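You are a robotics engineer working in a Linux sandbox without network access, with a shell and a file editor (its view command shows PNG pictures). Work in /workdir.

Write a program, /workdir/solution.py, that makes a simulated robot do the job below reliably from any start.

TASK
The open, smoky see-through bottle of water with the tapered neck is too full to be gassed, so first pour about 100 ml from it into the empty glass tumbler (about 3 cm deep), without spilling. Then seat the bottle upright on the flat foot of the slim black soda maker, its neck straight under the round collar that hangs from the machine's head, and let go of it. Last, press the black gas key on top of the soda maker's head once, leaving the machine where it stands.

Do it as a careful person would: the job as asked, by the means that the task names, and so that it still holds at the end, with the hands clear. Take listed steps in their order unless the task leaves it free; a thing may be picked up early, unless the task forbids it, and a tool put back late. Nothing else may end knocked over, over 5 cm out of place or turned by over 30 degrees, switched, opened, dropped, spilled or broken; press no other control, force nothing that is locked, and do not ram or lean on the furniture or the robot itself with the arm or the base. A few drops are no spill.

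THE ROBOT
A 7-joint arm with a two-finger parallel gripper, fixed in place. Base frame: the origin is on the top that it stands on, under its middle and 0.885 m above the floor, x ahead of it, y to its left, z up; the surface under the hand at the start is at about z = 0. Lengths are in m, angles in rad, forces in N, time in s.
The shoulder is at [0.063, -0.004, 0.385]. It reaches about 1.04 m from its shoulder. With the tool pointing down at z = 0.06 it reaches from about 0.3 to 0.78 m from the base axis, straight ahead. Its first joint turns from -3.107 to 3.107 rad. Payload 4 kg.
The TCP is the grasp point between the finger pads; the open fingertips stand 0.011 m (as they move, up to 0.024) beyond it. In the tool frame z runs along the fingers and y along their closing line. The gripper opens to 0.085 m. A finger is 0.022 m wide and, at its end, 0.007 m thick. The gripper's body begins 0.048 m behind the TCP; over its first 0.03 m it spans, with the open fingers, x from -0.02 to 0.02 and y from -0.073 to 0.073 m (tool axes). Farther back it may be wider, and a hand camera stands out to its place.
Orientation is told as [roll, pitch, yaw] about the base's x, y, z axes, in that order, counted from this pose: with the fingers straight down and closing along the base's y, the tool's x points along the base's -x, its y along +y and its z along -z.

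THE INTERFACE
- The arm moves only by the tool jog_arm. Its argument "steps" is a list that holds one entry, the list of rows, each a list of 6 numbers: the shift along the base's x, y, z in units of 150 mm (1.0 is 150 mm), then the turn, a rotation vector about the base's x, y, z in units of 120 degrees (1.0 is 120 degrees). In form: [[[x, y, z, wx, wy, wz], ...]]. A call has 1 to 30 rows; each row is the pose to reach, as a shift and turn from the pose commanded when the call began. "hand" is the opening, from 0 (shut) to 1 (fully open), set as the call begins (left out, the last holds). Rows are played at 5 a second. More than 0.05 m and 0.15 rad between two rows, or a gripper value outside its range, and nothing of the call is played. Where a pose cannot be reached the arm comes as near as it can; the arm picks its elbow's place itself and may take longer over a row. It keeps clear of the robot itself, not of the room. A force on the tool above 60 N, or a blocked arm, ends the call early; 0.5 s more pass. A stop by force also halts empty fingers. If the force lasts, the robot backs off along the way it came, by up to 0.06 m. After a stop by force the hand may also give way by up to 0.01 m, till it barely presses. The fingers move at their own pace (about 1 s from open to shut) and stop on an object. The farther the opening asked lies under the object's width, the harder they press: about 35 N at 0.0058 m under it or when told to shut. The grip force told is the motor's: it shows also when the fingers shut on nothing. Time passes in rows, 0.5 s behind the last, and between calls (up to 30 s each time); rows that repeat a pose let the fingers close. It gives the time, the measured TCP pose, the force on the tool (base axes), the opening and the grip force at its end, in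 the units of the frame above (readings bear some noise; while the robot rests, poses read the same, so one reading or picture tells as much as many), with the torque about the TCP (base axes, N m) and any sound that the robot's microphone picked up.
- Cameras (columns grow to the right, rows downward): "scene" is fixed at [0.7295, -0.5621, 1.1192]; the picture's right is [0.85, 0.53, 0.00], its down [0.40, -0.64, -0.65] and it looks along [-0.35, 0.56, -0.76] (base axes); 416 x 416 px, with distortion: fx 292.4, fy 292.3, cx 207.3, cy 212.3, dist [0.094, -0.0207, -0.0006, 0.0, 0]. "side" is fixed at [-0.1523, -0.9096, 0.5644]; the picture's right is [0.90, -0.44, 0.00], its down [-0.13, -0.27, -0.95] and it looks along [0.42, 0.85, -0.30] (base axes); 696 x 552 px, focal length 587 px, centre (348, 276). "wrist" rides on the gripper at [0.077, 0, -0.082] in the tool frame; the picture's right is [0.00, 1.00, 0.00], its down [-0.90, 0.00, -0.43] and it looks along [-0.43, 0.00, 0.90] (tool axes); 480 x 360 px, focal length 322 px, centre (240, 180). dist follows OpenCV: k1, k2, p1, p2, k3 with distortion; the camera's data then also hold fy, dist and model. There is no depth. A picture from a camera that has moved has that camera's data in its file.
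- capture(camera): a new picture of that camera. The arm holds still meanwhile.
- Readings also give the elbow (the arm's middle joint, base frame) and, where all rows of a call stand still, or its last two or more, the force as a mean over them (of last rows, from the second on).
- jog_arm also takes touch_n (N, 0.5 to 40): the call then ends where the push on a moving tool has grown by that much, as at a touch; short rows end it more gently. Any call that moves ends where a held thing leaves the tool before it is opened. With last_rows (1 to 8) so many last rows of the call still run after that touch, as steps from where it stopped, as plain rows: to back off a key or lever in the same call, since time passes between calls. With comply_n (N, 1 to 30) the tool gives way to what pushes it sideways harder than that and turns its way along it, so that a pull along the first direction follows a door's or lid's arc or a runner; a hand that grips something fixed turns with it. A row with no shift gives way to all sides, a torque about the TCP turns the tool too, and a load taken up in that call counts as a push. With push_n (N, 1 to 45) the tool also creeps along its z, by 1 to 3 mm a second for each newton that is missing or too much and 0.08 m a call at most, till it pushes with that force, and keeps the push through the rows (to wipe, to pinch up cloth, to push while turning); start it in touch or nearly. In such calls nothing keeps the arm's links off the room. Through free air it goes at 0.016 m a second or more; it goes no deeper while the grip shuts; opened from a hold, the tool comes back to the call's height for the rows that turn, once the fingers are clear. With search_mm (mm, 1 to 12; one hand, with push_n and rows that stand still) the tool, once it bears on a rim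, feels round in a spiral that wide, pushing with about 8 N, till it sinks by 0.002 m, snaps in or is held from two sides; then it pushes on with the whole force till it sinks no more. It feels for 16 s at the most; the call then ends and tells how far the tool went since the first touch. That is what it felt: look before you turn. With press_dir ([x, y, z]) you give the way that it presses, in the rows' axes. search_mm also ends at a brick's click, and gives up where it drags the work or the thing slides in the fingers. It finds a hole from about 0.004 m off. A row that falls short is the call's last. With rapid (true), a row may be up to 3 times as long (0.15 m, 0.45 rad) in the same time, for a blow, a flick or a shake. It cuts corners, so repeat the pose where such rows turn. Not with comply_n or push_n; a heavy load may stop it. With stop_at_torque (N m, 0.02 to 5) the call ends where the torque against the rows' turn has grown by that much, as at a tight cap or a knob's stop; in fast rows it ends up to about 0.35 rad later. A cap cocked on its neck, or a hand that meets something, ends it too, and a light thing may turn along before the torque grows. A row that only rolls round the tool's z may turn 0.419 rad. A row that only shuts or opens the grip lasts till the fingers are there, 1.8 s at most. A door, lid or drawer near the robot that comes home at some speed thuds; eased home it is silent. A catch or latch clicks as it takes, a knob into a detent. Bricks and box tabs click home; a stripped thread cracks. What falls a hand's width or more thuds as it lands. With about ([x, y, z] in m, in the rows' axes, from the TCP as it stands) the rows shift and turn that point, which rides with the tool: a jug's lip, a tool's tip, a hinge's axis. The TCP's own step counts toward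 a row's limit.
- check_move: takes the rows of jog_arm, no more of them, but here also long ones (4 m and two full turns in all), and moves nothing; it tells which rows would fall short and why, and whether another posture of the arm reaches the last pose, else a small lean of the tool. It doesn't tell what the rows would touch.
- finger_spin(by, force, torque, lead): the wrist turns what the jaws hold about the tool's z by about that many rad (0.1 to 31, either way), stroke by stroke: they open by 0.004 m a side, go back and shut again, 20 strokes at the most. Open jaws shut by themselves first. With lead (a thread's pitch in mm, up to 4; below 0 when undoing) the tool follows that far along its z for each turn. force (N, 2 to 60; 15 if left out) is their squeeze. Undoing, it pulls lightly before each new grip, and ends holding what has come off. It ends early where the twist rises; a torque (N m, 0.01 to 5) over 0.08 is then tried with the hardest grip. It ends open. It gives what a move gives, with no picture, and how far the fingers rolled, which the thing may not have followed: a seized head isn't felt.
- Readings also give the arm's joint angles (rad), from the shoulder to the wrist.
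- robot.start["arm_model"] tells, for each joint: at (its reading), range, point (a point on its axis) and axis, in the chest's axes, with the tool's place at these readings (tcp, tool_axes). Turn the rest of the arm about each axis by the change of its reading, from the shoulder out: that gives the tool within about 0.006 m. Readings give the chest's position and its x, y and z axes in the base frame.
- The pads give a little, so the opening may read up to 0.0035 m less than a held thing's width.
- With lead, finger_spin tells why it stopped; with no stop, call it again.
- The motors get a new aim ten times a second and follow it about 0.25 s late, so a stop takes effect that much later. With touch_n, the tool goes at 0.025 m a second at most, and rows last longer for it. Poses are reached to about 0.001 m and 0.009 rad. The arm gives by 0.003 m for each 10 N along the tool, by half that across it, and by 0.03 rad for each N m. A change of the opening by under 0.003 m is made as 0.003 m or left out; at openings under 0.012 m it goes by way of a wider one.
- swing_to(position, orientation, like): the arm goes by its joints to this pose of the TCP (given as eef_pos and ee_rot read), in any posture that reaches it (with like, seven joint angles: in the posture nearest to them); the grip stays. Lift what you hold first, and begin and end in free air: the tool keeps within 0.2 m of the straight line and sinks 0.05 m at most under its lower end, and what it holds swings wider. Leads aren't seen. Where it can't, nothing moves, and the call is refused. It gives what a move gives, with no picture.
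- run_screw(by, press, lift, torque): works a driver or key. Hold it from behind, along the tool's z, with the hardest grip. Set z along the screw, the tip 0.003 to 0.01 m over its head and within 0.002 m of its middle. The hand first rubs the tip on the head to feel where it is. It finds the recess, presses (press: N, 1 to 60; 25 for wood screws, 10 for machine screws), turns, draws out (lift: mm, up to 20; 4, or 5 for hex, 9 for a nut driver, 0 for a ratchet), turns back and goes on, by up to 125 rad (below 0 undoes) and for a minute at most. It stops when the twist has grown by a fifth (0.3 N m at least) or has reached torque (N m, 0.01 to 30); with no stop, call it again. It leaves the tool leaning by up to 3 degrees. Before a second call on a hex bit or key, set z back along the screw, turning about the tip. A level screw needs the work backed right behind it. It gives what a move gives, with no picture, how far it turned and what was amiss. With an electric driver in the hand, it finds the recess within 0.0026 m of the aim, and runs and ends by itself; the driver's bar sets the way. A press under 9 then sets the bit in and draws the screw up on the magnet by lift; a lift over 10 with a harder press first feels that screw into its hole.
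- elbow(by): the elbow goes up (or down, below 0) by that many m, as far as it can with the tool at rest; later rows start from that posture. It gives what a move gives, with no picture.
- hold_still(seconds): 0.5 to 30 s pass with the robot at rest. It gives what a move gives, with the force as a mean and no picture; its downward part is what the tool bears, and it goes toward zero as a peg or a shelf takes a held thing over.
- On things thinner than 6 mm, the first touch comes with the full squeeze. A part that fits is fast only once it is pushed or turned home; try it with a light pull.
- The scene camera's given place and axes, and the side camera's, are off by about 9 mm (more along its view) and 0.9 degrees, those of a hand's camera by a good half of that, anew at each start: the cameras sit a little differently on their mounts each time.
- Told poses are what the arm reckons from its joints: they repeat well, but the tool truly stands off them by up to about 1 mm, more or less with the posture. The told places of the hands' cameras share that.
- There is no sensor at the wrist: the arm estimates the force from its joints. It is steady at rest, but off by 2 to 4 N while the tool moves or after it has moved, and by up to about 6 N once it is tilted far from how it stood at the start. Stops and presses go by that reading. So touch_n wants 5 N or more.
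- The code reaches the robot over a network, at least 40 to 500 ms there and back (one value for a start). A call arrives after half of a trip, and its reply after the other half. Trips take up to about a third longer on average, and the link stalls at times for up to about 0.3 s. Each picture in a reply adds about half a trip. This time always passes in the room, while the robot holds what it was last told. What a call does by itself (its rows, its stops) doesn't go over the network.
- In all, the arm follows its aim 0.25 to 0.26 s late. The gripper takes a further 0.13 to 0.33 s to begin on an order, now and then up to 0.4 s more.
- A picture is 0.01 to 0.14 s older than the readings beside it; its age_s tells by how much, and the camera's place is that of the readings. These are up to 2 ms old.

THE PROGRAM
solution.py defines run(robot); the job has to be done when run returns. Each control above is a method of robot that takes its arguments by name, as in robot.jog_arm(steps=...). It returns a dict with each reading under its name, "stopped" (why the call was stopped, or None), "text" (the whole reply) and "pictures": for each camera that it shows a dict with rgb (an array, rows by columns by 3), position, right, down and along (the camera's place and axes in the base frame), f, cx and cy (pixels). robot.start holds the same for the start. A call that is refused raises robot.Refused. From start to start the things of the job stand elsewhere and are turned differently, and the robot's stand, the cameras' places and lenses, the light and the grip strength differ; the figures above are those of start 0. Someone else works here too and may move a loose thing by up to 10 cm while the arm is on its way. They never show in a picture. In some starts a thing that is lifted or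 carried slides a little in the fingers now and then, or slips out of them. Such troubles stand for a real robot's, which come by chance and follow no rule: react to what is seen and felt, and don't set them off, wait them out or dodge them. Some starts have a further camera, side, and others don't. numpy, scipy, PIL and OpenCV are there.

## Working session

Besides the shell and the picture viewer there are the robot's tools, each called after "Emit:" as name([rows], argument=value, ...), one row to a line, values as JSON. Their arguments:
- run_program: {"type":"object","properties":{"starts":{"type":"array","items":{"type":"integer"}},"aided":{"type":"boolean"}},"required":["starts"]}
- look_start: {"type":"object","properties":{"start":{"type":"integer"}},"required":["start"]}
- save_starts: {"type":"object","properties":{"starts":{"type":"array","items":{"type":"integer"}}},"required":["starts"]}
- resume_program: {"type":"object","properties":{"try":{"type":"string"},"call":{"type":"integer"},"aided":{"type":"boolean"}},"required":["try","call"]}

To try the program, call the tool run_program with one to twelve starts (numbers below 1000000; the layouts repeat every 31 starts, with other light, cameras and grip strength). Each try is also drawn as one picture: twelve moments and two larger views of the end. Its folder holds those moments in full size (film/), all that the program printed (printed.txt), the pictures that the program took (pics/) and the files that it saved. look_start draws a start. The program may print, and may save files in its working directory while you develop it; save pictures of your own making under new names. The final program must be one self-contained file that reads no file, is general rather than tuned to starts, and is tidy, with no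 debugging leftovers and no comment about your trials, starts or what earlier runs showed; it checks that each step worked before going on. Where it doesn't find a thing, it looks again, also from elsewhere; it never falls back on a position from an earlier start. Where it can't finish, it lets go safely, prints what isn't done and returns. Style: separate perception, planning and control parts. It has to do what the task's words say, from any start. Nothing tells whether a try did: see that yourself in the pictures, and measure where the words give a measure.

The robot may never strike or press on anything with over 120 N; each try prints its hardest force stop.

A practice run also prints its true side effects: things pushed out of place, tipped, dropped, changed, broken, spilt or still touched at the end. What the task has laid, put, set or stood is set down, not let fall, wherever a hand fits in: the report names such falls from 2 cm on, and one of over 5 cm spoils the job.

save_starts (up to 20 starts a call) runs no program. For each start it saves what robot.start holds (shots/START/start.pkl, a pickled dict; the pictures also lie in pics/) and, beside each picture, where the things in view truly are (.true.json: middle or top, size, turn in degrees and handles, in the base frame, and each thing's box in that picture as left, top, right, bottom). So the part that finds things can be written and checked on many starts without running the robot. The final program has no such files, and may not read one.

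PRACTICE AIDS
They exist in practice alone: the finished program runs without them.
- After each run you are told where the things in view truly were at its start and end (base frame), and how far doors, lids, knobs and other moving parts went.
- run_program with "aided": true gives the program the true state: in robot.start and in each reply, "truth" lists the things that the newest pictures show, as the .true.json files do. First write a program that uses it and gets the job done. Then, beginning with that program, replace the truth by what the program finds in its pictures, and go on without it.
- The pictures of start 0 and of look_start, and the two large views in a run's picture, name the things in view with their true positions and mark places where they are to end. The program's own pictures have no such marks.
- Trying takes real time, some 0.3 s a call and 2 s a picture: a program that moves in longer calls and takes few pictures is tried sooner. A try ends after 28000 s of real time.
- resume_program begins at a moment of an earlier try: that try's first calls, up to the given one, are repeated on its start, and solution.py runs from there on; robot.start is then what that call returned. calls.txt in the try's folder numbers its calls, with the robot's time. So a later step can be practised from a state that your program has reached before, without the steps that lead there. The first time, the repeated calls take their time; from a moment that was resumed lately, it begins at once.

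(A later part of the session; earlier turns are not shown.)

```bash
cd /workdir && cat build.py && wc -l src/*.py && cat src/a_head.py src/b_shapes.py
```

```text
import sys,glob
parts=sorted(glob.glob('/workdir/src/*.py'))
def source(extra=()):
    return ''.join(open(p).read() for p in list(parts)+list(extra))
if __name__=='__main__':
    open('/workdir/solution.py','w').write(source(sys.argv[1:]).rstrip()+'\n')
   66 src/a_head.py
  120 src/b_shapes.py
  296 src/c_see.py
   77 src/c_see2.py
  108 src/c_see3.py
  426 src/d_plan.py
   79 src/e_motion.py
  443 src/f_job.py
 1615 total
"""Pour about 100 ml from the soda bottle into the tumbler, seat the bottle in
the soda maker and press its gas key.

Parts: shapes (sizes of the things), perception (pictures to places and water
level), planning (places to collision-free motions) and control (the job).
Lengths are in m, angles in rad, volumes in ml.
"""
import copy
import itertools
import warnings
from dataclasses import dataclass, field, replace

import cv2
import numpy as np
from scipy import ndimage
from scipy.optimize import brentq, least_squares
from scipy.spatial.transform import Rotation, Slerp

rad = np.radians
UP = np.array([0.0, 0.0, 1.0])
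TOOL_DOWN = np.diag([-1.0, 1.0, -1.0])


class Trouble(Exception):
    """A step did not work out."""


def unit(v):
    return v / np.maximum(np.linalg.norm(v, axis=-1, keepdims=True), 1e-12)


def wrap(angle):
    return (angle + np.pi) % (2 * np.pi) - np.pi


def turn(rotvec):
    return Rotation.from_rotvec(rotvec).as_matrix()


def rotvec_of(matrix):
    return Rotation.from_matrix(matrix).as_rotvec()


def heading(azimuth):
    """Level unit vectors."""
    return np.stack([np.cos(azimuth), np.sin(azimuth), np.zeros_like(azimuth, float)], -1)


def on_table(xy, z=0.0):
    return np.array([xy[0], xy[1], z])


def placed(points, pose):
    """Points of a thing's own frame in the base frame; pose is (x, y, yaw)."""
    return np.asarray(points, float) @ turn(pose[2] * UP).T + on_table(pose)


def tool_axes(azimuth, pitch, roll=0.0):
    """Tool axes with the fingers toward azimuth, pitched down, the camera on top at roll 0."""
    azimuth, pitch, roll = np.broadcast_arrays(azimuth, pitch, roll)
    ahead, c, s = heading(azimuth), np.cos(pitch)[..., None], np.sin(pitch)[..., None]
    z, top = c * ahead - s * UP, s * ahead + c * UP
    x = np.cos(roll)[..., None] * top + np.sin(roll)[..., None] * np.cross(z, top)
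    return np.stack([x, np.cross(z, x), z], -1)


# ---------------------------------------------------------------------------
# Shapes
# ---------------------------------------------------------------------------

BOTTLE_HEIGHT = 0.222
BODY_RADIUS, NECK_RADIUS, BOTTLE_WALL = 0.038, 0.0168, 0.002
BOTTLE_PROFILE = np.array([(0.0, BODY_RADIUS), (0.14, BODY_RADIUS), (0.19, NECK_RADIUS),
                           (BOTTLE_HEIGHT, NECK_RADIUS)])
TUMBLER_RADIUS, RIM_RADIUS, TUMBLER_HEIGHT = 0.04, 0.0386, 0.092
CANISTER_RADIUS, CANISTER_HEIGHT = 0.05, 0.22

# The soda maker's frame: origin on the table under the collar, x into the machine.
FOOT_TOP, COLLAR_BOTTOM = 0.016, 0.248
KEY_TOP = np.array([0.025, 0.0, 0.345])


def bottle_radius(z):
    return np.interp(z, *BOTTLE_PROFILE.T)


def bottle_slope(z):
    return (bottle_radius(z + 1e-4) - bottle_radius(z - 1e-4)) / 2e-4


def block(x, y, z, pose=(0.0, 0.0, 0.0)):
    """A box by its spans in a thing's frame, as (x, y, yaw, half x, half y, rounding, bottom, top)."""
    middle = placed([np.mean(x), np.mean(y), 0.0], pose)
    return (*middle[:2], pose[2], np.ptp(x) / 2, np.ptp(y) / 2, 0.0, *z)


def post(xy, radius, z):
    """An upright cylinder, in the same form as a block."""
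    return (xy[0], xy[1], 0.0, 0.0, 0.0, radius, *z)


def soda_maker_solids(pose):
    return [block((-0.06, 0.15), (-0.049, 0.049), (0.0, FOOT_TOP), pose),
            block((0.055, 0.15), (-0.058, 0.05), (0.0, 0.335), pose),
            block((0.095, 0.135), (-0.04, 0.04), (0.335, 0.38), pose),
            block((-0.03, 0.1), (-0.03, 0.03), (0.29, 0.335), pose),
            post(pose, 0.028, (COLLAR_BOTTOM, 0.29))]


def appliance_solids(pose):
    """The ice maker with its lid's tab, the coffee machine, and the socket block with its leads.

    They make up one drinks station, whose frame is that of the soda maker's bay.
    """
    return [block((-0.12, 0.14), (0.072, 0.472), (0.0, 0.42), pose),
            block((-0.025, 0.045), (0.05, 0.072), (0.4, 0.415), pose),
            block((-0.355, -0.09), (0.47, 0.665), (0.0, 0.36), pose),
            block((-0.388, -0.336), (0.22, 0.425), (0.0, 0.122), pose),
            block((-0.336, -0.1), (0.34, 0.47), (0.0, 0.11), pose)]


def unfit_ground(pose):
    """Where the bottle must not come to stand: beyond the table's edges and on the station's cable."""
    spans = [((-3.0, 3.0), (-3.0, -0.2)), ((-3.0, 3.0), (0.55, 3.0)), ((-3.0, -1.13), (-3.0, 3.0)),
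             ((0.33, 3.0), (-3.0, 3.0)), ((-0.45, -0.38), (0.32, 0.44)), ((-0.48, -0.44), (0.44, 0.55))]
    return [block(x, y, (-1.0, 0.05), pose) for x, y in spans]


def bottle_solids(xy):
    return [post(xy, bottle_radius(z), (0.0, top))
            for z, top in ((0.0, 0.155), (0.155, 0.172), (0.172, 0.19), (0.19, BOTTLE_HEIGHT))]


@dataclass
class Scene:
    """Where the things stand: the station and the soda maker by (x, y, yaw), the others by (x, y)."""
    station: np.ndarray = None
    maker: np.ndarray = None
    canister: np.ndarray = None
    bottle: np.ndarray = None
    tumbler: np.ndarray = None

    def solids(self, *names):
        shapes = {"maker": soda_maker_solids, "bottle": bottle_solids,
                  "canister": lambda xy: [post(xy, CANISTER_RADIUS, (0.0, CANISTER_HEIGHT))],
                  "tumbler": lambda xy: [post(xy, TUMBLER_RADIUS, (0.0, TUMBLER_HEIGHT))]}
        return [solid for name in names if getattr(self, name) is not None
                for solid in shapes[name](getattr(self, name))]

    def solids_but(self, *names):
        others = [name for name in ("maker", "canister", "bottle", "tumbler") if name not in names]
        return self.solids(*others) + appliance_solids(self.station)


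STAND_SOLIDS = [block((-0.087, 0.132), (-0.128, 0.222), (0.0, 0.1)),
                post((-0.048, 0.17), 0.032, (0.0, 0.7)),
                block((-0.17, 0.03), (0.105, 0.235), (0.68, 0.88))]
BASE_COLUMN = [post((0.06, 0.0), 0.05, (0.0, 0.31)), post((0.06, 0.0), 0.08, (0.31, 0.44))]
UNSEEN_SOLIDS = [block((0.2, 2.0), (-2.0, 2.0), (0.0, 0.43), (0.06, 0.0, k * np.pi / 2)) for k in range(4)]

# Balls that cover the arm, as (share of the link's length, radius).
UPPER_ARM = [(0.3, 0.06), (0.45, 0.05), (0.6, 0.055), (0.75, 0.065), (0.88, 0.072), (1.0, 0.075)]
FOREARM = [(0.18, 0.068), (0.36, 0.056), (0.54, 0.048), (0.7, 0.052), (0.85, 0.058), (1.0, 0.06)]
FULL_OPENING = 0.085
SHUT_TIP = np.array([-0.009, 0.0, 0.023])
CAMERA_PLACE, CAMERA_DIP = np.array([0.077, 0.0, -0.082]), rad(25.5)


def hand_balls(opening):
    """Balls (x, y, z, radius) in the tool frame that cover the hand at this opening."""
    inward = (FULL_OPENING - opening) / 2
    forward = np.sqrt(0.0666 ** 2 - (0.055 - inward) ** 2) - 0.0375
    balls = [(0, 0, -0.26, 0.052), (0, 0, -0.22, 0.044), (0, 0, -0.185, 0.042), (0, 0, -0.15, 0.042),
             (0, 0, -0.115, 0.04), (0, 0.018, -0.07, 0.024), (0, -0.018, -0.07, 0.024),
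             (0.055, 0.03, -0.155, 0.026), (0.055, -0.03, -0.155, 0.026),
             (0.052, 0, -0.115, 0.014), (0.082, 0, -0.094, 0.022),
             (-0.047, 0, -0.12, 0.022), (-0.047, 0, -0.097, 0.022)]
    for side in (-1, 1):
        balls += [(0, side * 0.058, -0.082, 0.017), (0, side * (0.062 - inward / 2), -0.06, 0.016)]
        for x in (-0.007, 0.007):
            balls += [(x, side * (0.066 - inward), -0.039 + forward, 0.01),
                      (x * 0.7, side * (0.048 - inward), -0.018 + forward, 0.008),
                      (x * 0.7, side * (0.046 - inward), 0.004 + forward, 0.008)]
    return np.array(balls, float)
```

```bash
cd /workdir && cat src/c_see.py src/c_see2.py
```

```text
# ---------------------------------------------------------------------------
# Perception
# ---------------------------------------------------------------------------

def sample(image, uv):
    """The image's values at pixel places of any shape."""
    flat = np.clip(np.nan_to_num(uv.reshape(-1, 2)), -9, 9999).astype(np.float32)
    padded = np.vstack([flat, np.zeros((-len(flat) % 1000 or 1000, 2), np.float32)]).reshape(-1, 1000, 2)
    values = cv2.remap(image, padded, None, cv2.INTER_LINEAR, borderMode=cv2.BORDER_REPLICATE)
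    return values.ravel()[:len(flat)].reshape(uv.shape[:-1])


def blur(image, sigma):
    return cv2.GaussianBlur(np.asarray(image, np.float32), (0, 0), sigma)


class View:
    """A picture with its camera; `mount` corrects the camera's told place and axes."""

    def __init__(self, picture, open_hand=True):
        self.rgb = blur(picture["rgb"], 0.6)
        self.grey = self.rgb.mean(2) + 8.0
        self.told_eye = np.array(picture["position"], float)
        self.told_axes = turn(rotvec_of(np.column_stack([picture[k] for k in ("right", "down", "along")])))
        self.focal = np.array([picture["f"], picture.get("fy", picture["f"])])
        self.centre = np.array([picture["cx"], picture["cy"]]) - 0.5
        self.dist = picture.get("dist", np.zeros(5))
        self.clear = np.zeros(self.grey.shape, np.float32)
        self.clear[3:-3, 3:-3] = 1
        if open_hand:
            height, width = self.grey.shape
            self.clear[int(0.6 * height):, :int(0.32 * width)] = 0
            self.clear[int(0.6 * height):, int(0.68 * width):] = 0
        self.logs = {}
        self.set_mount(np.zeros(6))

    def set_mount(self, mount):
        self.eye = self.told_eye + self.told_axes @ mount[:3]
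        self.axes = self.told_axes @ turn(mount[3:])
        return self

    def relative_to(self, origin, axes):
        """The same view in another frame."""
        other = copy.copy(self)
        other.eye, other.axes = (self.eye - origin) @ axes, axes.T @ self.axes
        return other

    def log_colours(self, sigma):
        if sigma not in self.logs:
            self.logs[sigma] = cv2.split(np.log(blur(self.rgb, sigma) + 8.0))
        return self.logs[sigma]

    def project(self, points):
        local = (points - self.eye) @ self.axes
        xy = np.clip(local[..., :2] / np.maximum(local[..., 2:], 1e-4), -1.6, 1.6)
        if np.any(self.dist):
            square = (xy ** 2).sum(-1, keepdims=True)
            xy = xy * (1 + square * (self.dist[0] + square * self.dist[1]))
        return xy * self.focal + self.centre

    def on_plane(self, uv, z=0.0):
        """Where pixels of a camera without distortion lie on a level plane."""
        rays = np.c_[(uv - self.centre) / self.focal, np.ones(len(uv))] @ self.axes.T
        return self.eye + rays * (z - self.eye[2]) / rays[:, 2:]

    def shows(self, points, solids=()):
        """Which points lie in the picture, behind neither the fingers nor one of the solids."""
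        shown = (sample(self.clear, self.project(points)) > 0.99) & ((points - self.eye) @ self.axes[:, 2] > 0.02)
        if len(solids) and shown.any():
            share = np.linspace(0.02, 0.98, 50)[:, None, None]
            shown[shown] = (distance_to(solids, self.eye + share * (points[shown] - self.eye)) > 0.003).all(0)
        return shown


def table_grid(step, z=0.0):
    """Points of a level plane over all that the arm can reach, rows along y."""
    x, y = np.meshgrid(np.arange(-0.7, 1.25, step), np.arange(-1.15, 1.15, step))
    return np.dstack([x, y, np.full(x.shape, z)])


def match_edges(view, points, normals, reach, line=False, image=None):
    """Looks across an outline for steps from dark to light, or for a thin dark line.

    Gives the pixel found for each point, the outline's normal there and the contrast.
    """
    uv = view.project(points)
    across = unit(view.project(points + 1e-4 * normals) - uv)
    along = across[:, ::-1] * [1, -1]
    steps = np.arange(-reach - 2, reach + 2.1, 0.5)
    spots = uv[:, None] + steps[:, None] * across[:, None]
    image = view.grey if image is None else image
    profile = sum(sample(image, spots + side * along[:, None]) for side in (-1, 0, 1)) / 3
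    if line:
        response = np.minimum(profile[:, :-8], profile[:, 8:]) - profile[:, 4:-4]
        response = ndimage.gaussian_filter1d(response, 1.0, axis=1)
    else:
        response = profile[:, 6:-2] - profile[:, 2:-6]
    steps, rows = steps[4:-4], np.arange(len(uv))
    best = np.clip((response * np.exp(-0.5 * (steps / reach) ** 2)).argmax(1), 1, len(steps) - 2)
    before, peak, after = (response[rows, best + k] for k in (-1, 0, 1))
    shift = steps[best] + 0.5 * np.clip(0.5 * (before - after) / np.minimum(before - 2 * peak + after, -1e-6), -1, 1)
    contrast = np.where(peak >= 0.9 * np.maximum(before, after), peak / profile[rows, best + 4], 0.0)
    return uv + shift[:, None] * across, across, contrast


# Outlines. Each takes poses (n, 2 or 3) and the camera's place, and gives points
# (n, m, 3), their outward normals and which of them are on the outline from there.

def sight_normals(points, tangents, outward, eye):
    normals = unit(np.cross(tangents, points - eye))
    return normals * np.sign((normals * outward).sum(-1, keepdims=True))


def circle_outline(poses, eye, radius, z, degrees):
    """Part of a level circle; 0 degrees is the side toward the camera."""
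    toward = np.arctan2(eye[1] - poses[:, 1:2], eye[0] - poses[:, :1])
    outward = heading(toward + rad(degrees))
    points = np.c_[poses[:, :2], np.full(len(poses), z)][:, None] + radius * outward
    return points, sight_normals(points, np.cross(UP, outward), outward, eye), np.ones(outward.shape[:2], bool)


def side_outline(poses, eye, z, radius, slope):
    """The two flanks of an upright round thing."""
    z, radius, slope = (np.tile(v, 2) for v in np.broadcast_arrays(z, radius, slope))
    dx, dy = eye[0] - poses[:, :1], eye[1] - poses[:, 1:2]
    cosine = (radius + slope * (eye[2] - z)) / np.hypot(dx, dy)
    outward = heading(np.arctan2(dy, dx) + np.repeat([1, -1], len(z) // 2) * np.arccos(np.clip(cosine, -1, 1)))
    points = np.c_[poses[:, :2], np.zeros(len(poses))][:, None] + radius[:, None] * outward + z[:, None] * UP
    return points, unit(outward - slope[:, None] * UP), np.abs(cosine) < 0.9


def box_outline(poses, eye, x, y, z, rounding, sides, count=10):
    """The level edges of a rounded box that bound it in the picture, on the named sides."""
    points, tangents, outward = [], [], []
    share = np.linspace(0.08, 0.92, count)
    local_eye = (eye - on_table(poses[0])) @ turn(poses[0, 2] * UP)
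    for side in sides:
        axis, sign = {"front": (0, -1), "back": (0, 1), "right": (1, -1), "left": (1, 1)}[side]
        face, span = (x, y)[axis][(sign + 1) // 2], (y, x)[axis]
        edge = np.empty((count, 3))
        edge[:, axis], edge[:, 1 - axis] = face - sign * rounding, span[0] + share * np.ptp(span)
        edge[:, 2] = z[0] + rounding if sign * (local_eye[axis] - face) > 0 else z[1] - rounding
        points.append(edge)
        tangents.append(np.tile(np.eye(3)[1 - axis], (count, 1)))
        outward.append(np.tile(sign * np.eye(3)[axis], (count, 1)))
    spin = turn(poses[:, 2:] * UP).transpose(0, 2, 1)
    points = np.vstack(points) @ spin + np.c_[poses[:, :2], np.zeros(len(poses))][:, None]
    normals = sight_normals(points, np.vstack(tangents) @ spin, np.vstack(outward) @ spin, eye)
    return points + rounding * normals, normals, np.ones(points.shape[:2], bool)


def joined(*outlines):
    return tuple(np.concatenate(parts, 1) for parts in zip(*outlines))


def bottle_outline(poses, eye):
    """Low down, the water's edge shows more than the faint wall around it."""
    z = np.r_[np.linspace(0.01, 0.13, 10), np.linspace(0.144, 0.184, 5), np.linspace(0.196, 0.217, 4)]
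    radius = bottle_radius(z) - np.interp(z, [0.0, 0.13, 0.2], [BOTTLE_WALL, 0.0007, 0.0003])
    return joined(side_outline(poses, eye, z, radius, bottle_slope(z)),
                  circle_outline(poses, eye, BODY_RADIUS - BOTTLE_WALL, BOTTLE_WALL, np.linspace(-60, 60, 7)),
                  circle_outline(poses, eye, NECK_RADIUS, BOTTLE_HEIGHT, np.linspace(125, 235, 5)))


def tumbler_outline(poses, eye):
    return circle_outline(poses, eye, RIM_RADIUS, TUMBLER_HEIGHT - 0.001, np.arange(0, 360, 10))


def canister_outline(poses, eye):
    return joined(side_outline(poses, eye, np.linspace(0.01, 0.19, 10), CANISTER_RADIUS - 0.0025, 0.0),
                  circle_outline(poses, eye, CANISTER_RADIUS - 0.002, 0.0, np.linspace(-60, 60, 9)),
                  circle_outline(poses, eye, CANISTER_RADIUS - 0.0015, CANISTER_HEIGHT, np.linspace(120, 240, 9)))


def soda_maker_outline(poses, eye):
    return joined(box_outline(poses, eye, (-0.0595, 0.04), (-0.049, 0.049), (0.0, FOOT_TOP), 0.005,
                              ("front", "left", "right"), 14),
                  box_outline(poses, eye, (-0.025, 0.07), (-0.0286, 0.0286), (0.29, 0.335), 0.008, ("left", "right")))


def outline_scores(views, outline, poses, width, solids=()):
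    """How much darker than its surroundings the thing would be at each of the poses, from 0 to 1."""
    total, count = np.zeros(len(poses)), np.zeros(len(poses))
    for view in views:
        light = np.log(blur(view.grey, 1.0))
        for part in np.array_split(np.arange(len(poses)), len(poses) // 4000 + 1):
            points, normals, used = outline(poses[part], view.eye)
            used &= view.shows(points, solids)
            step = (sample(light, view.project(points + width * normals))
                    - sample(light, view.project(points - width * normals)))
            total[part] += (np.clip(step / 0.5, -1, 1) * used).sum(1)
            count[part] += used.sum(1)
    return total / (count + 0.4 * points.shape[1])


def fit_outline(views, outline, pose, solids=(), line=False, reaches=(10, 5, 3, 2)):
    """Refines a pose on the edges in the views. Also gives the share of the outline that was found."""
    start, spread = np.array(pose, float), np.array([0.02, 0.02, 0.1])[:len(pose)]
    pose = start

    def misses(guess):
        gaps = [((view.project(outline(guess[None], view.eye)[0][0, used]) - found) * across).sum(1)
                for view, used, found, across in matches]
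        return np.concatenate(gaps + [0.3 * (guess - start) / spread])

    for reach in reaches:
        matches, expected = [], 0
        for view in views:
            points, normals, used = (part[0] for part in outline(pose[None], view.eye))
            used = np.flatnonzero(used & view.shows(points, solids))
            if len(used):
                found, across, contrast = match_edges(view, points[used], normals[used], reach, line)
                good = contrast > 0.05
                matches.append((view, used[good], found[good], across[good]))
                expected += len(used)
        fit = least_squares(misses, pose, loss="cauchy", f_scale=max(0.5, reach / 5), x_scale=spread)
        pose = fit.x
    return pose, (np.abs(fit.fun[:-len(pose)]) < 1.2).sum() / max(expected, 15)


# The hand camera's mount.

FINGER_EDGES = [((-0.006, 0.0427, 0.0105), (0.004, 0.0427, 0.0105), (0, -1, 0)),
                ((-0.011, 0.0427, -0.018), (-0.011, 0.0427, 0.002), (0, -1, 0)),
                ((0.0095, 0.0435, 0.0075), (0.0095, 0.0475, 0.0075), (1, 0, 1))]


def finger_view(pictures):
    """The mean of the pictures, in which only the open fingers stay sharp, as a view in the tool's frame."""
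    axes = turn([0.0, -CAMERA_DIP, 0.0]) @ turn([0.0, 0.0, np.pi / 2])
    view = View(dict(pictures[0], rgb=np.mean([picture["rgb"] for picture in pictures], 0),
                     position=CAMERA_PLACE, right=axes[:, 0], down=axes[:, 1], along=axes[:, 2]))
    view.grey = np.maximum(view.rgb[..., 0] - view.rgb[..., 2], 0) + 20
    points, normals = [], []
    for mirror in ([1, 1, 1], [1, -1, 1]):
        for a, b, outward in np.array(FINGER_EDGES) * mirror:
            points.append(np.linspace(a, b, 6))
            normals.append(sight_normals(points[-1], b - a, outward, view.eye))
    return view, np.vstack(points), np.vstack(normals)


def table_picture(view, grid):
    """The table's grain as seen from straight above, and where the view shows it."""
    uv = view.project(grid)
    wooden = (view.rgb[..., 0] - view.rgb[..., 2] > 0.4 * view.grey) & (view.grey > 60)
    shown = view.shows(grid) & (sample(np.float32(wooden), uv) > 0.5) & (np.linalg.norm(grid - view.eye, axis=2) < 1)
    light = sample(np.log(view.grey), uv)
    grain = np.clip(128 + 600 * (blur(light, 0.8) - blur(light, 6)), 0, 255)
    return np.uint8(grain), cv2.erode(np.uint8(shown), np.ones((15, 15)))


def table_tracks(views, gate, levels, step=0.002):
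    """Pixels that show the same spot of the table in two views."""
    grid = table_grid(step)
    pictures, tracks = [table_picture(view, grid) for view in views], []
    flow = dict(winSize=(21, 21), maxLevel=levels)
    for (one, (a, shown_a)), (other, (b, shown_b)) in itertools.combinations(zip(views, pictures), 2):
        both = shown_a & shown_b
        spots = cv2.goodFeaturesToTrack(a, 40, 0.08, 10, mask=both, blockSize=9) if both.sum() > 500 else None
        if spots is None:
            continue
        there, found, _ = cv2.calcOpticalFlowPyrLK(a, b, spots, None, **flow)
        back, found_back, _ = cv2.calcOpticalFlowPyrLK(b, a, there, None, **flow)
        good = ((found & found_back > 0) & (np.linalg.norm(back - spots, axis=2) < 0.3)
                & (np.linalg.norm(there - spots, axis=2) < gate))[:, 0]
        if good.sum() > 3:
            places = [grid[0, 0] + step * np.c_[uv[good, 0], np.zeros(good.sum())] for uv in (spots, there)]
            tracks.append((one, one.project(places[0]), other, other.project(places[1])))
    return tracks


def calibrate_mount(pictures, mount=None):
    """How the hand's camera truly sits, from the table's grain and the open fingers' edges."""
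    views = [View(picture) for picture in pictures]
    fingers, points, normals = finger_view(pictures)
    spread = np.repeat([0.005, 0.008], 3)

    def misses(guess):
        for view in views + [fingers]:
            view.set_mount(guess)
        gaps = [(one.on_plane(a) - other.on_plane(b))[:, :2].ravel() / 0.0008 for one, a, other, b in tracks]
        edges = ((fingers.project(points) - found) * across).sum(1) * (contrast > 0.15) / (0.25 * reach)
        return np.concatenate(gaps + [edges, guess / spread])

    stages = [(14, 2, 40), (4, 1, 10), (2, 0, 3)] if mount is None else [(3, 0, 5), (2, 0, 3)]
    mount = np.zeros(6) if mount is None else mount
    for gate, levels, reach in stages:
        for view in views + [fingers]:
            view.set_mount(mount)
        tracks = table_tracks(views, gate, levels)
        found, across, contrast = match_edges(fingers, points, normals, reach)
        for loss in ("soft_l1", "cauchy"):
            mount = least_squares(misses, mount, loss=loss, x_scale=spread).x
    return mount


# The bottle in the hand, and its water.

def colour_steps(view, points, normals, sigma):
    """The change of the logarithm of each colour outward across an outline."""
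    uv = view.project(points)
    across = unit(view.project(points + 1e-4 * normals) - uv) * 1.5 * sigma
    return np.stack([sample(channel, uv + across) - sample(channel, uv - across)
                     for channel in view.log_colours(sigma)], -1)


def held_frames(shifts, height):
    """The bottle's base and axes for shifts (ahead, left, up, lean ahead, lean left) at the TCP."""
    axes = turn(np.c_[-shifts[:, 4], shifts[:, 3], np.zeros(len(shifts))])
    return shifts[:, :3] + height * (UP - axes[:, :, 2]), axes


def held_outline(shifts, eye, height):
    z = np.r_[np.linspace(0.112, 0.138, 8), np.linspace(0.142, 0.187, 12), np.linspace(0.193, 0.219, 6)]
    base, axes = held_frames(shifts, height)
    local_eye = ((eye - base)[:, None] @ axes)[:, 0]
    radius = bottle_radius(z) - np.where(z < 0.14, 0.0003, 0.0)
    points, normals, used = side_outline(np.zeros((len(base), 2)), local_eye.T[..., None], z, radius, bottle_slope(z))
    back = axes.transpose(0, 2, 1)
    return points @ back + base[:, None], normals @ back, used


def find_held(view, height):
    """How the bottle has shifted in the hand. The view's frame is that of the bottle as it was meant to be held."""
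    spread = np.array([0.003, 0.001, 0.03, 0.2, 0.01])

    def scores(shifts, sigma):
        points, normals, used = held_outline(shifts, view.eye, height)
        used &= view.shows(points)
        steps = colour_steps(view, points, normals, sigma)
        beyond = colour_steps(view, points + 0.0008 * sigma * normals, normals, sigma)
        edge = (np.minimum(np.linalg.norm(steps, axis=-1) / 0.4, 1) * np.where(steps.sum(-1) > 0, 1, 0.5)
                - 0.5 * np.minimum(np.linalg.norm(beyond, axis=-1) / 0.4, 1))
        unmoved = np.exp(-0.5 * ((shifts / [0.003, 0.002, 0.002, 0.03, 0.01]) ** 2).sum(1))
        return (edge * used).sum(1) / (used.sum(1) + 6) - 0.02 * ((shifts / spread) ** 2).sum(1) + 0.08 * unmoved

    rng = np.random.default_rng(0)
    shifts = np.array(list(itertools.product([-0.003, 0.0, 0.003], [0.0], np.arange(-0.036, 0.013, 0.0015),
                                             np.arange(-0.3, 0.31, 0.02), [0.0])))
    step = np.array([0.001, 0.0005, 0.001, 0.012, 0.005])
    for sigma, keep, size in ((3.0, 60, 1.0), (2.0, 40, 0.7), (1.2, 20, 0.4), (1.2, 10, 0.25)):
        best = shifts[np.argsort(-scores(shifts, sigma))[:keep]]
        shifts = np.vstack([best, np.repeat(best, 40, 0) + rng.normal(0, size * step, (40 * keep, 5))])
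    final = scores(shifts, 1.2)
    return shifts[np.argmax(final)], final.max()


def shore_scores(view, xy, levels):
    """How much the water's far and near shore show at each level of the standing bottle."""
    toward = np.arctan2(view.eye[1] - xy[1], view.eye[0] - xy[0])
    scores = 0.0
    for degrees in (np.linspace(120, 240, 41), np.linspace(-55, 55, 37)):
        outward = heading(toward + rad(degrees))
        points = (on_table(xy) + levels[:, None, None] * UP
                  + (bottle_radius(levels) - BOTTLE_WALL)[:, None, None] * outward)
        steps = colour_steps(view, points, sight_normals(points, np.cross(UP, outward), outward, view.eye), 1.2)
        warmer = np.clip((steps[..., 0] - steps[..., 2]) / 0.15, -0.3, 1)
        other = np.minimum(np.linalg.norm(steps, axis=-1) / 0.3, 1)
        scores = scores + ((warmer + other) * view.shows(points)).mean(1) / 4
    return scores


def water_level(sightings):
    """The water's level from views of the standing bottle, each with the bottle's place; None if unclear."""
    levels = np.arange(0.045, 0.19, 0.00025)
    scores = np.mean([shore_scores(view, xy, levels) for view, xy in sightings], 0)
    scores = ndimage.gaussian_filter1d(scores, 1.5)
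    best = np.argmax(scores)
    rival = scores[np.abs(levels - levels[best]) > 0.005].max()
    if "DEBUG" in globals(): print('level', levels[best], scores[best], rival)
    return levels[best] if scores[best] > max(0.3, 1.2 * rival) else None
```

```bash
cd /workdir && cat src/c_see3.py src/e_motion.py
```

```text
# Finding the things anywhere on the table.

# Level patches of the drinks station, as (height, x span, y span, weight): dark tops weigh
# more than zero, and the free room about them, through which the table or floor shows, less.
STATION_PATCHES = [(0.41, (-0.11, 0.13), (0.085, 0.31), 2.0), (0.41, (-0.2, -0.15), (0.0, 0.3), -0.5),
                   (0.41, (0.16, 0.2), (0.08, 0.45), -1.0), (0.41, (-0.1, 0.1), (-0.22, -0.16), -0.5),
                   (0.34, (-0.02, 0.11), (-0.02, 0.02), 1.0), (0.34, (-0.33, -0.13), (0.49, 0.64), 1.0),
                   (0.22, (-0.025, 0.035), (-0.14, -0.08), 1.0), (0.22, (-0.03, 0.08), (-0.2, -0.175), -0.7),
                   (0.0, (-0.05, 0.0), (-0.035, 0.035), 1.0), (0.0, (-0.03, 0.04), (-0.14, -0.08), 1.0),
                   (0.0, (-0.3, -0.1), (-0.18, 0.04), -1.5)]
CANISTER_BAY = (0.005, -0.11, 0.0)


def darkness_maps(views, z, step):
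    """Per view, how dark a level plane looks, from -1 (like the table) to 1; NaN where unseen."""
    grid, bright = table_grid(step, z), np.percentile([view.rgb[..., 0] for view in views], 80)
    return np.array([np.where(view.shows(grid), sample(np.clip((0.5 - view.rgb[..., 0] / bright) / 0.15, -1, 1),
                                                       view.project(grid)), np.nan) for view in views])


def station_outline(poses, eye):
    """The soda maker with its neighbours, the canister and the ice maker's lid."""
    bay = poses[:, :2] + (turn(poses[:, 2:] * UP) @ CANISTER_BAY)[:, :2]
    return joined(soda_maker_outline(poses, eye), canister_outline(bay, eye),
                  box_outline(poses, eye, (-0.1215, 0.1375), (0.072, 0.325), (0.41, 0.41), 0.0, ("front", "right", "back")))


def find_station(views, step=0.01):
    """The rough pose of the soda maker among its neighbours, or None."""
    layers, margin = {}, 80
    for z in {patch[0] for patch in STATION_PATCHES}:
        maps = darkness_maps(views, z, step)
        layers[z] = np.pad(np.float32(np.nansum(maps, 0) / (np.isfinite(maps).sum(0) + 0.3)), margin)
    grid, peaks = table_grid(step), []
    rows, columns = grid.shape[:2]
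    for yaw in np.arange(-np.pi, np.pi, rad(4)):
        score = np.zeros((rows, columns), np.float32)
        for z, x, y, weight in STATION_PATCHES:
            probes = list(itertools.product(np.linspace(*x, 3), np.linspace(*y, 4), [0.0]))
            for dx, dy, _ in np.rint(placed(probes, (0.0, 0.0, yaw)) / step).astype(int) + margin:
                score += weight / len(probes) * layers[z][dy:dy + rows, dx:dx + columns]
        peaks.append((score.max(), *grid.reshape(-1, 3)[score.argmax(), :2], yaw))
    fits = []
    while peaks and len(fits) < 4:
        pose = np.array(max(peaks)[1:])
        peaks = [peak for peak in peaks if abs(wrap(peak[3] - pose[2])) > 0.15]
        for width, spread in ((0.012, [0.012, 0.012, 0.04]), (0.005, [0.004, 0.004, 0.013])):
            poses = pose + np.array(list(itertools.product(range(-3, 4), repeat=3))) * spread
            scores = outline_scores(views, station_outline, poses, width)
            pose = poses[np.argmax(scores)]
        fits.append((scores.max(), *pose))
    score, *pose = max(fits)
    if "DEBUG" in globals(): print(np.round([f[0] for f in fits], 2).tolist())
    return fit_outline(views, station_outline, pose, reaches=(4, 3, 2))[0] if score > 0.33 else None


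def search_near(views, outline, pose, solids, distance):
    """The best fit of a dark thing within that distance of a pose, and the share of its outline found."""
    shifts = np.arange(-distance, distance + 0.001, 0.007)
    poses = pose + np.array(list(itertools.product(*[shifts, shifts, rad(np.arange(-20, 21, 5))][:len(pose)])))
    poses = poses[np.argsort(-outline_scores(views, outline, poses, 0.007))[:30]]
    return fit_outline(views, outline, poses[np.argmax(outline_scores(views, outline, poses, 0.007, solids))], solids)


def open_places(grid, solids, radius):
    """Where on the table a thing of this radius can stand within the arm's reach."""
    spots = grid * [1, 1, 0] + 0.01 * UP
    return (distance_to(list(solids) + STAND_SOLIDS, spots) > radius) & (np.linalg.norm(spots, axis=-1) < 0.9)


def best_places(places, scores, least, count=3):
    """The places with the highest scores that lie well apart."""
    chosen = []
    for k in np.argsort(-scores)[:2000]:
        if scores[k] > least and all(np.linalg.norm(places[k] - other) > 0.05 for other in chosen):
            chosen.append(places[k])
    return chosen[:count]


def bottle_candidates(views, solids, step=0.006):
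    """Likely places of the bottle, the best first."""
    grid = table_grid(step)
    maps = np.concatenate([darkness_maps(views, z, step) for z in (0.03, 0.1)])
    dark = (np.nansum(maps, 0) > -0.4 * np.isfinite(maps).sum(0)) & open_places(grid, solids, BODY_RADIUS - 0.008)
    places = grid[dark][:, :2]
    if not len(places):
        return []
    return best_places(places, outline_scores(views, bottle_outline, places, 0.007), 0.2)


def tumbler_candidates(views, solids, step=0.002):
    """Likely places of the tumbler, whose rim is a thin dark ring, the best first."""
    grid = table_grid(step, TUMBLER_HEIGHT - 0.001)
    offsets = np.rint(heading(rad(np.arange(0, 360, 7.5)))[:, :2] * RIM_RADIUS / step).astype(int).reshape(6, -1, 2)
    ridge, count = np.zeros(grid.shape[:2], np.float32), np.zeros(grid.shape[:2], np.float32)
    for view in views:
        size = 2 * int(1.0 / max(view.eye[2] - TUMBLER_HEIGHT, 0.2)) + 3
        closed = cv2.morphologyEx(view.grey, cv2.MORPH_CLOSE, np.ones((size, size)))
        shown = view.shows(grid) & (np.linalg.norm(grid - view.eye, axis=2) < 0.85)
        ridge += shown * sample(np.minimum((1 - view.grey / closed) / 0.25, 1), view.project(grid))
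        count += shown
    ridge = ridge / np.maximum(count, 1)
    ridge = cv2.dilate(ridge, np.ones((2, 2))) - blur(ridge, 4)
    sectors = np.sort([np.mean([np.roll(ridge, (-dy, -dx), (0, 1)) for dx, dy in sector], 0) for sector in offsets], 0)
    free = open_places(grid, solids, TUMBLER_RADIUS - 0.008)
    return best_places(grid[free][:, :2], sectors[:5].mean(0)[free], 0.12)


# ---------------------------------------------------------------------------
# Control: single motions
# ---------------------------------------------------------------------------

class Driver:
    """Sends motions to the robot and keeps its newest readings."""

    def __init__(self, robot):
        self.robot, self.arm, self.reading = robot, Arm(robot.start), robot.start

    @property
    def q(self):
        return np.array(self.reading["joint angles"])

    @property
    def tcp(self):
        return np.array(self.reading["eef_pos"])

    @property
    def axes(self):
        return Rotation.from_euler("xyz", self.reading["ee_rot"]).as_matrix() @ TOOL_DOWN

    @property
    def opening(self):
        return self.reading["opening"]

    @property
    def force(self):
        return np.array(self.reading.get("mean force", self.reading["contact_force"]))

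    def _call(self, control, **arguments):
        try:
            self.reading = control(**arguments)
        except self.robot.Refused as refusal:
            raise Trouble(f"the robot refused a motion ({refusal})") from None
        return self.reading["stopped"]

    def swing(self, route):
        for q in swing_stops(self.arm, route):
            tcp, tool = (part[0] for part in self.arm.forward(q)[:2])
            with warnings.catch_warnings():
                warnings.simplefilter("ignore")
                angles = Rotation.from_matrix(tool @ TOOL_DOWN).as_euler("xyz")
            stop = self._call(self.robot.swing_to, position=tcp.tolist(), orientation=angles.tolist(),
                              like=q.tolist())
            if stop:
                raise Trouble(f"a swing was stopped ({stop})")

    def play(self, position, axes, **options):
        """Plays poses as the rows of one call. Returns why the robot stopped early, or None."""
        rows = np.hstack([(position - self.tcp) / 0.15, rotvec_of(axes @ self.axes.T) / rad(120)])
        return self._call(self.robot.jog_arm, steps=[rows.tolist()], **options)

    def glide(self, position, axes, speed=0.12, spin=0.45, **options):
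        """Moves on through the poses, easing in and out. Returns why the robot stopped early, or None."""
        position = np.vstack([self.tcp, position])
        turns = Rotation.from_matrix(np.concatenate([self.axes[None], np.reshape(axes, (-1, 3, 3))]))
        times = np.r_[0, np.cumsum(1e-6 + np.maximum(np.linalg.norm(np.diff(position, axis=0), axis=1) / speed,
                                                     (turns[1:] * turns[:-1].inv()).magnitude() / spin))]
        ends = np.linspace(0, times[-1], int(times[-1] / 3.7) + 2)
        for begin, end in zip(ends, ends[1:]):
            rows = int((end - begin) * np.pi / 2 / 0.2) + 1
            at = np.minimum(begin + (end - begin) * np.sin(np.pi / 2 * np.arange(1, rows + 1) / rows) ** 2, end)
            stop = self.play(np.column_stack([np.interp(at, times, axis) for axis in position.T]),
                             Slerp(times, turns)(at).as_matrix(), **options)
            if stop:
                return stop
        return None

    def set_opening(self, width):
        self._call(self.robot.jog_arm, steps=[[[0.0] * 6]], hand=float(np.clip(width / FULL_OPENING, 0, 1)))

    def wait(self, seconds):
        self._call(self.robot.hold_still, seconds=seconds)

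    def picture(self, camera="wrist"):
        return self.robot.capture(camera=camera)["pictures"][camera]
```

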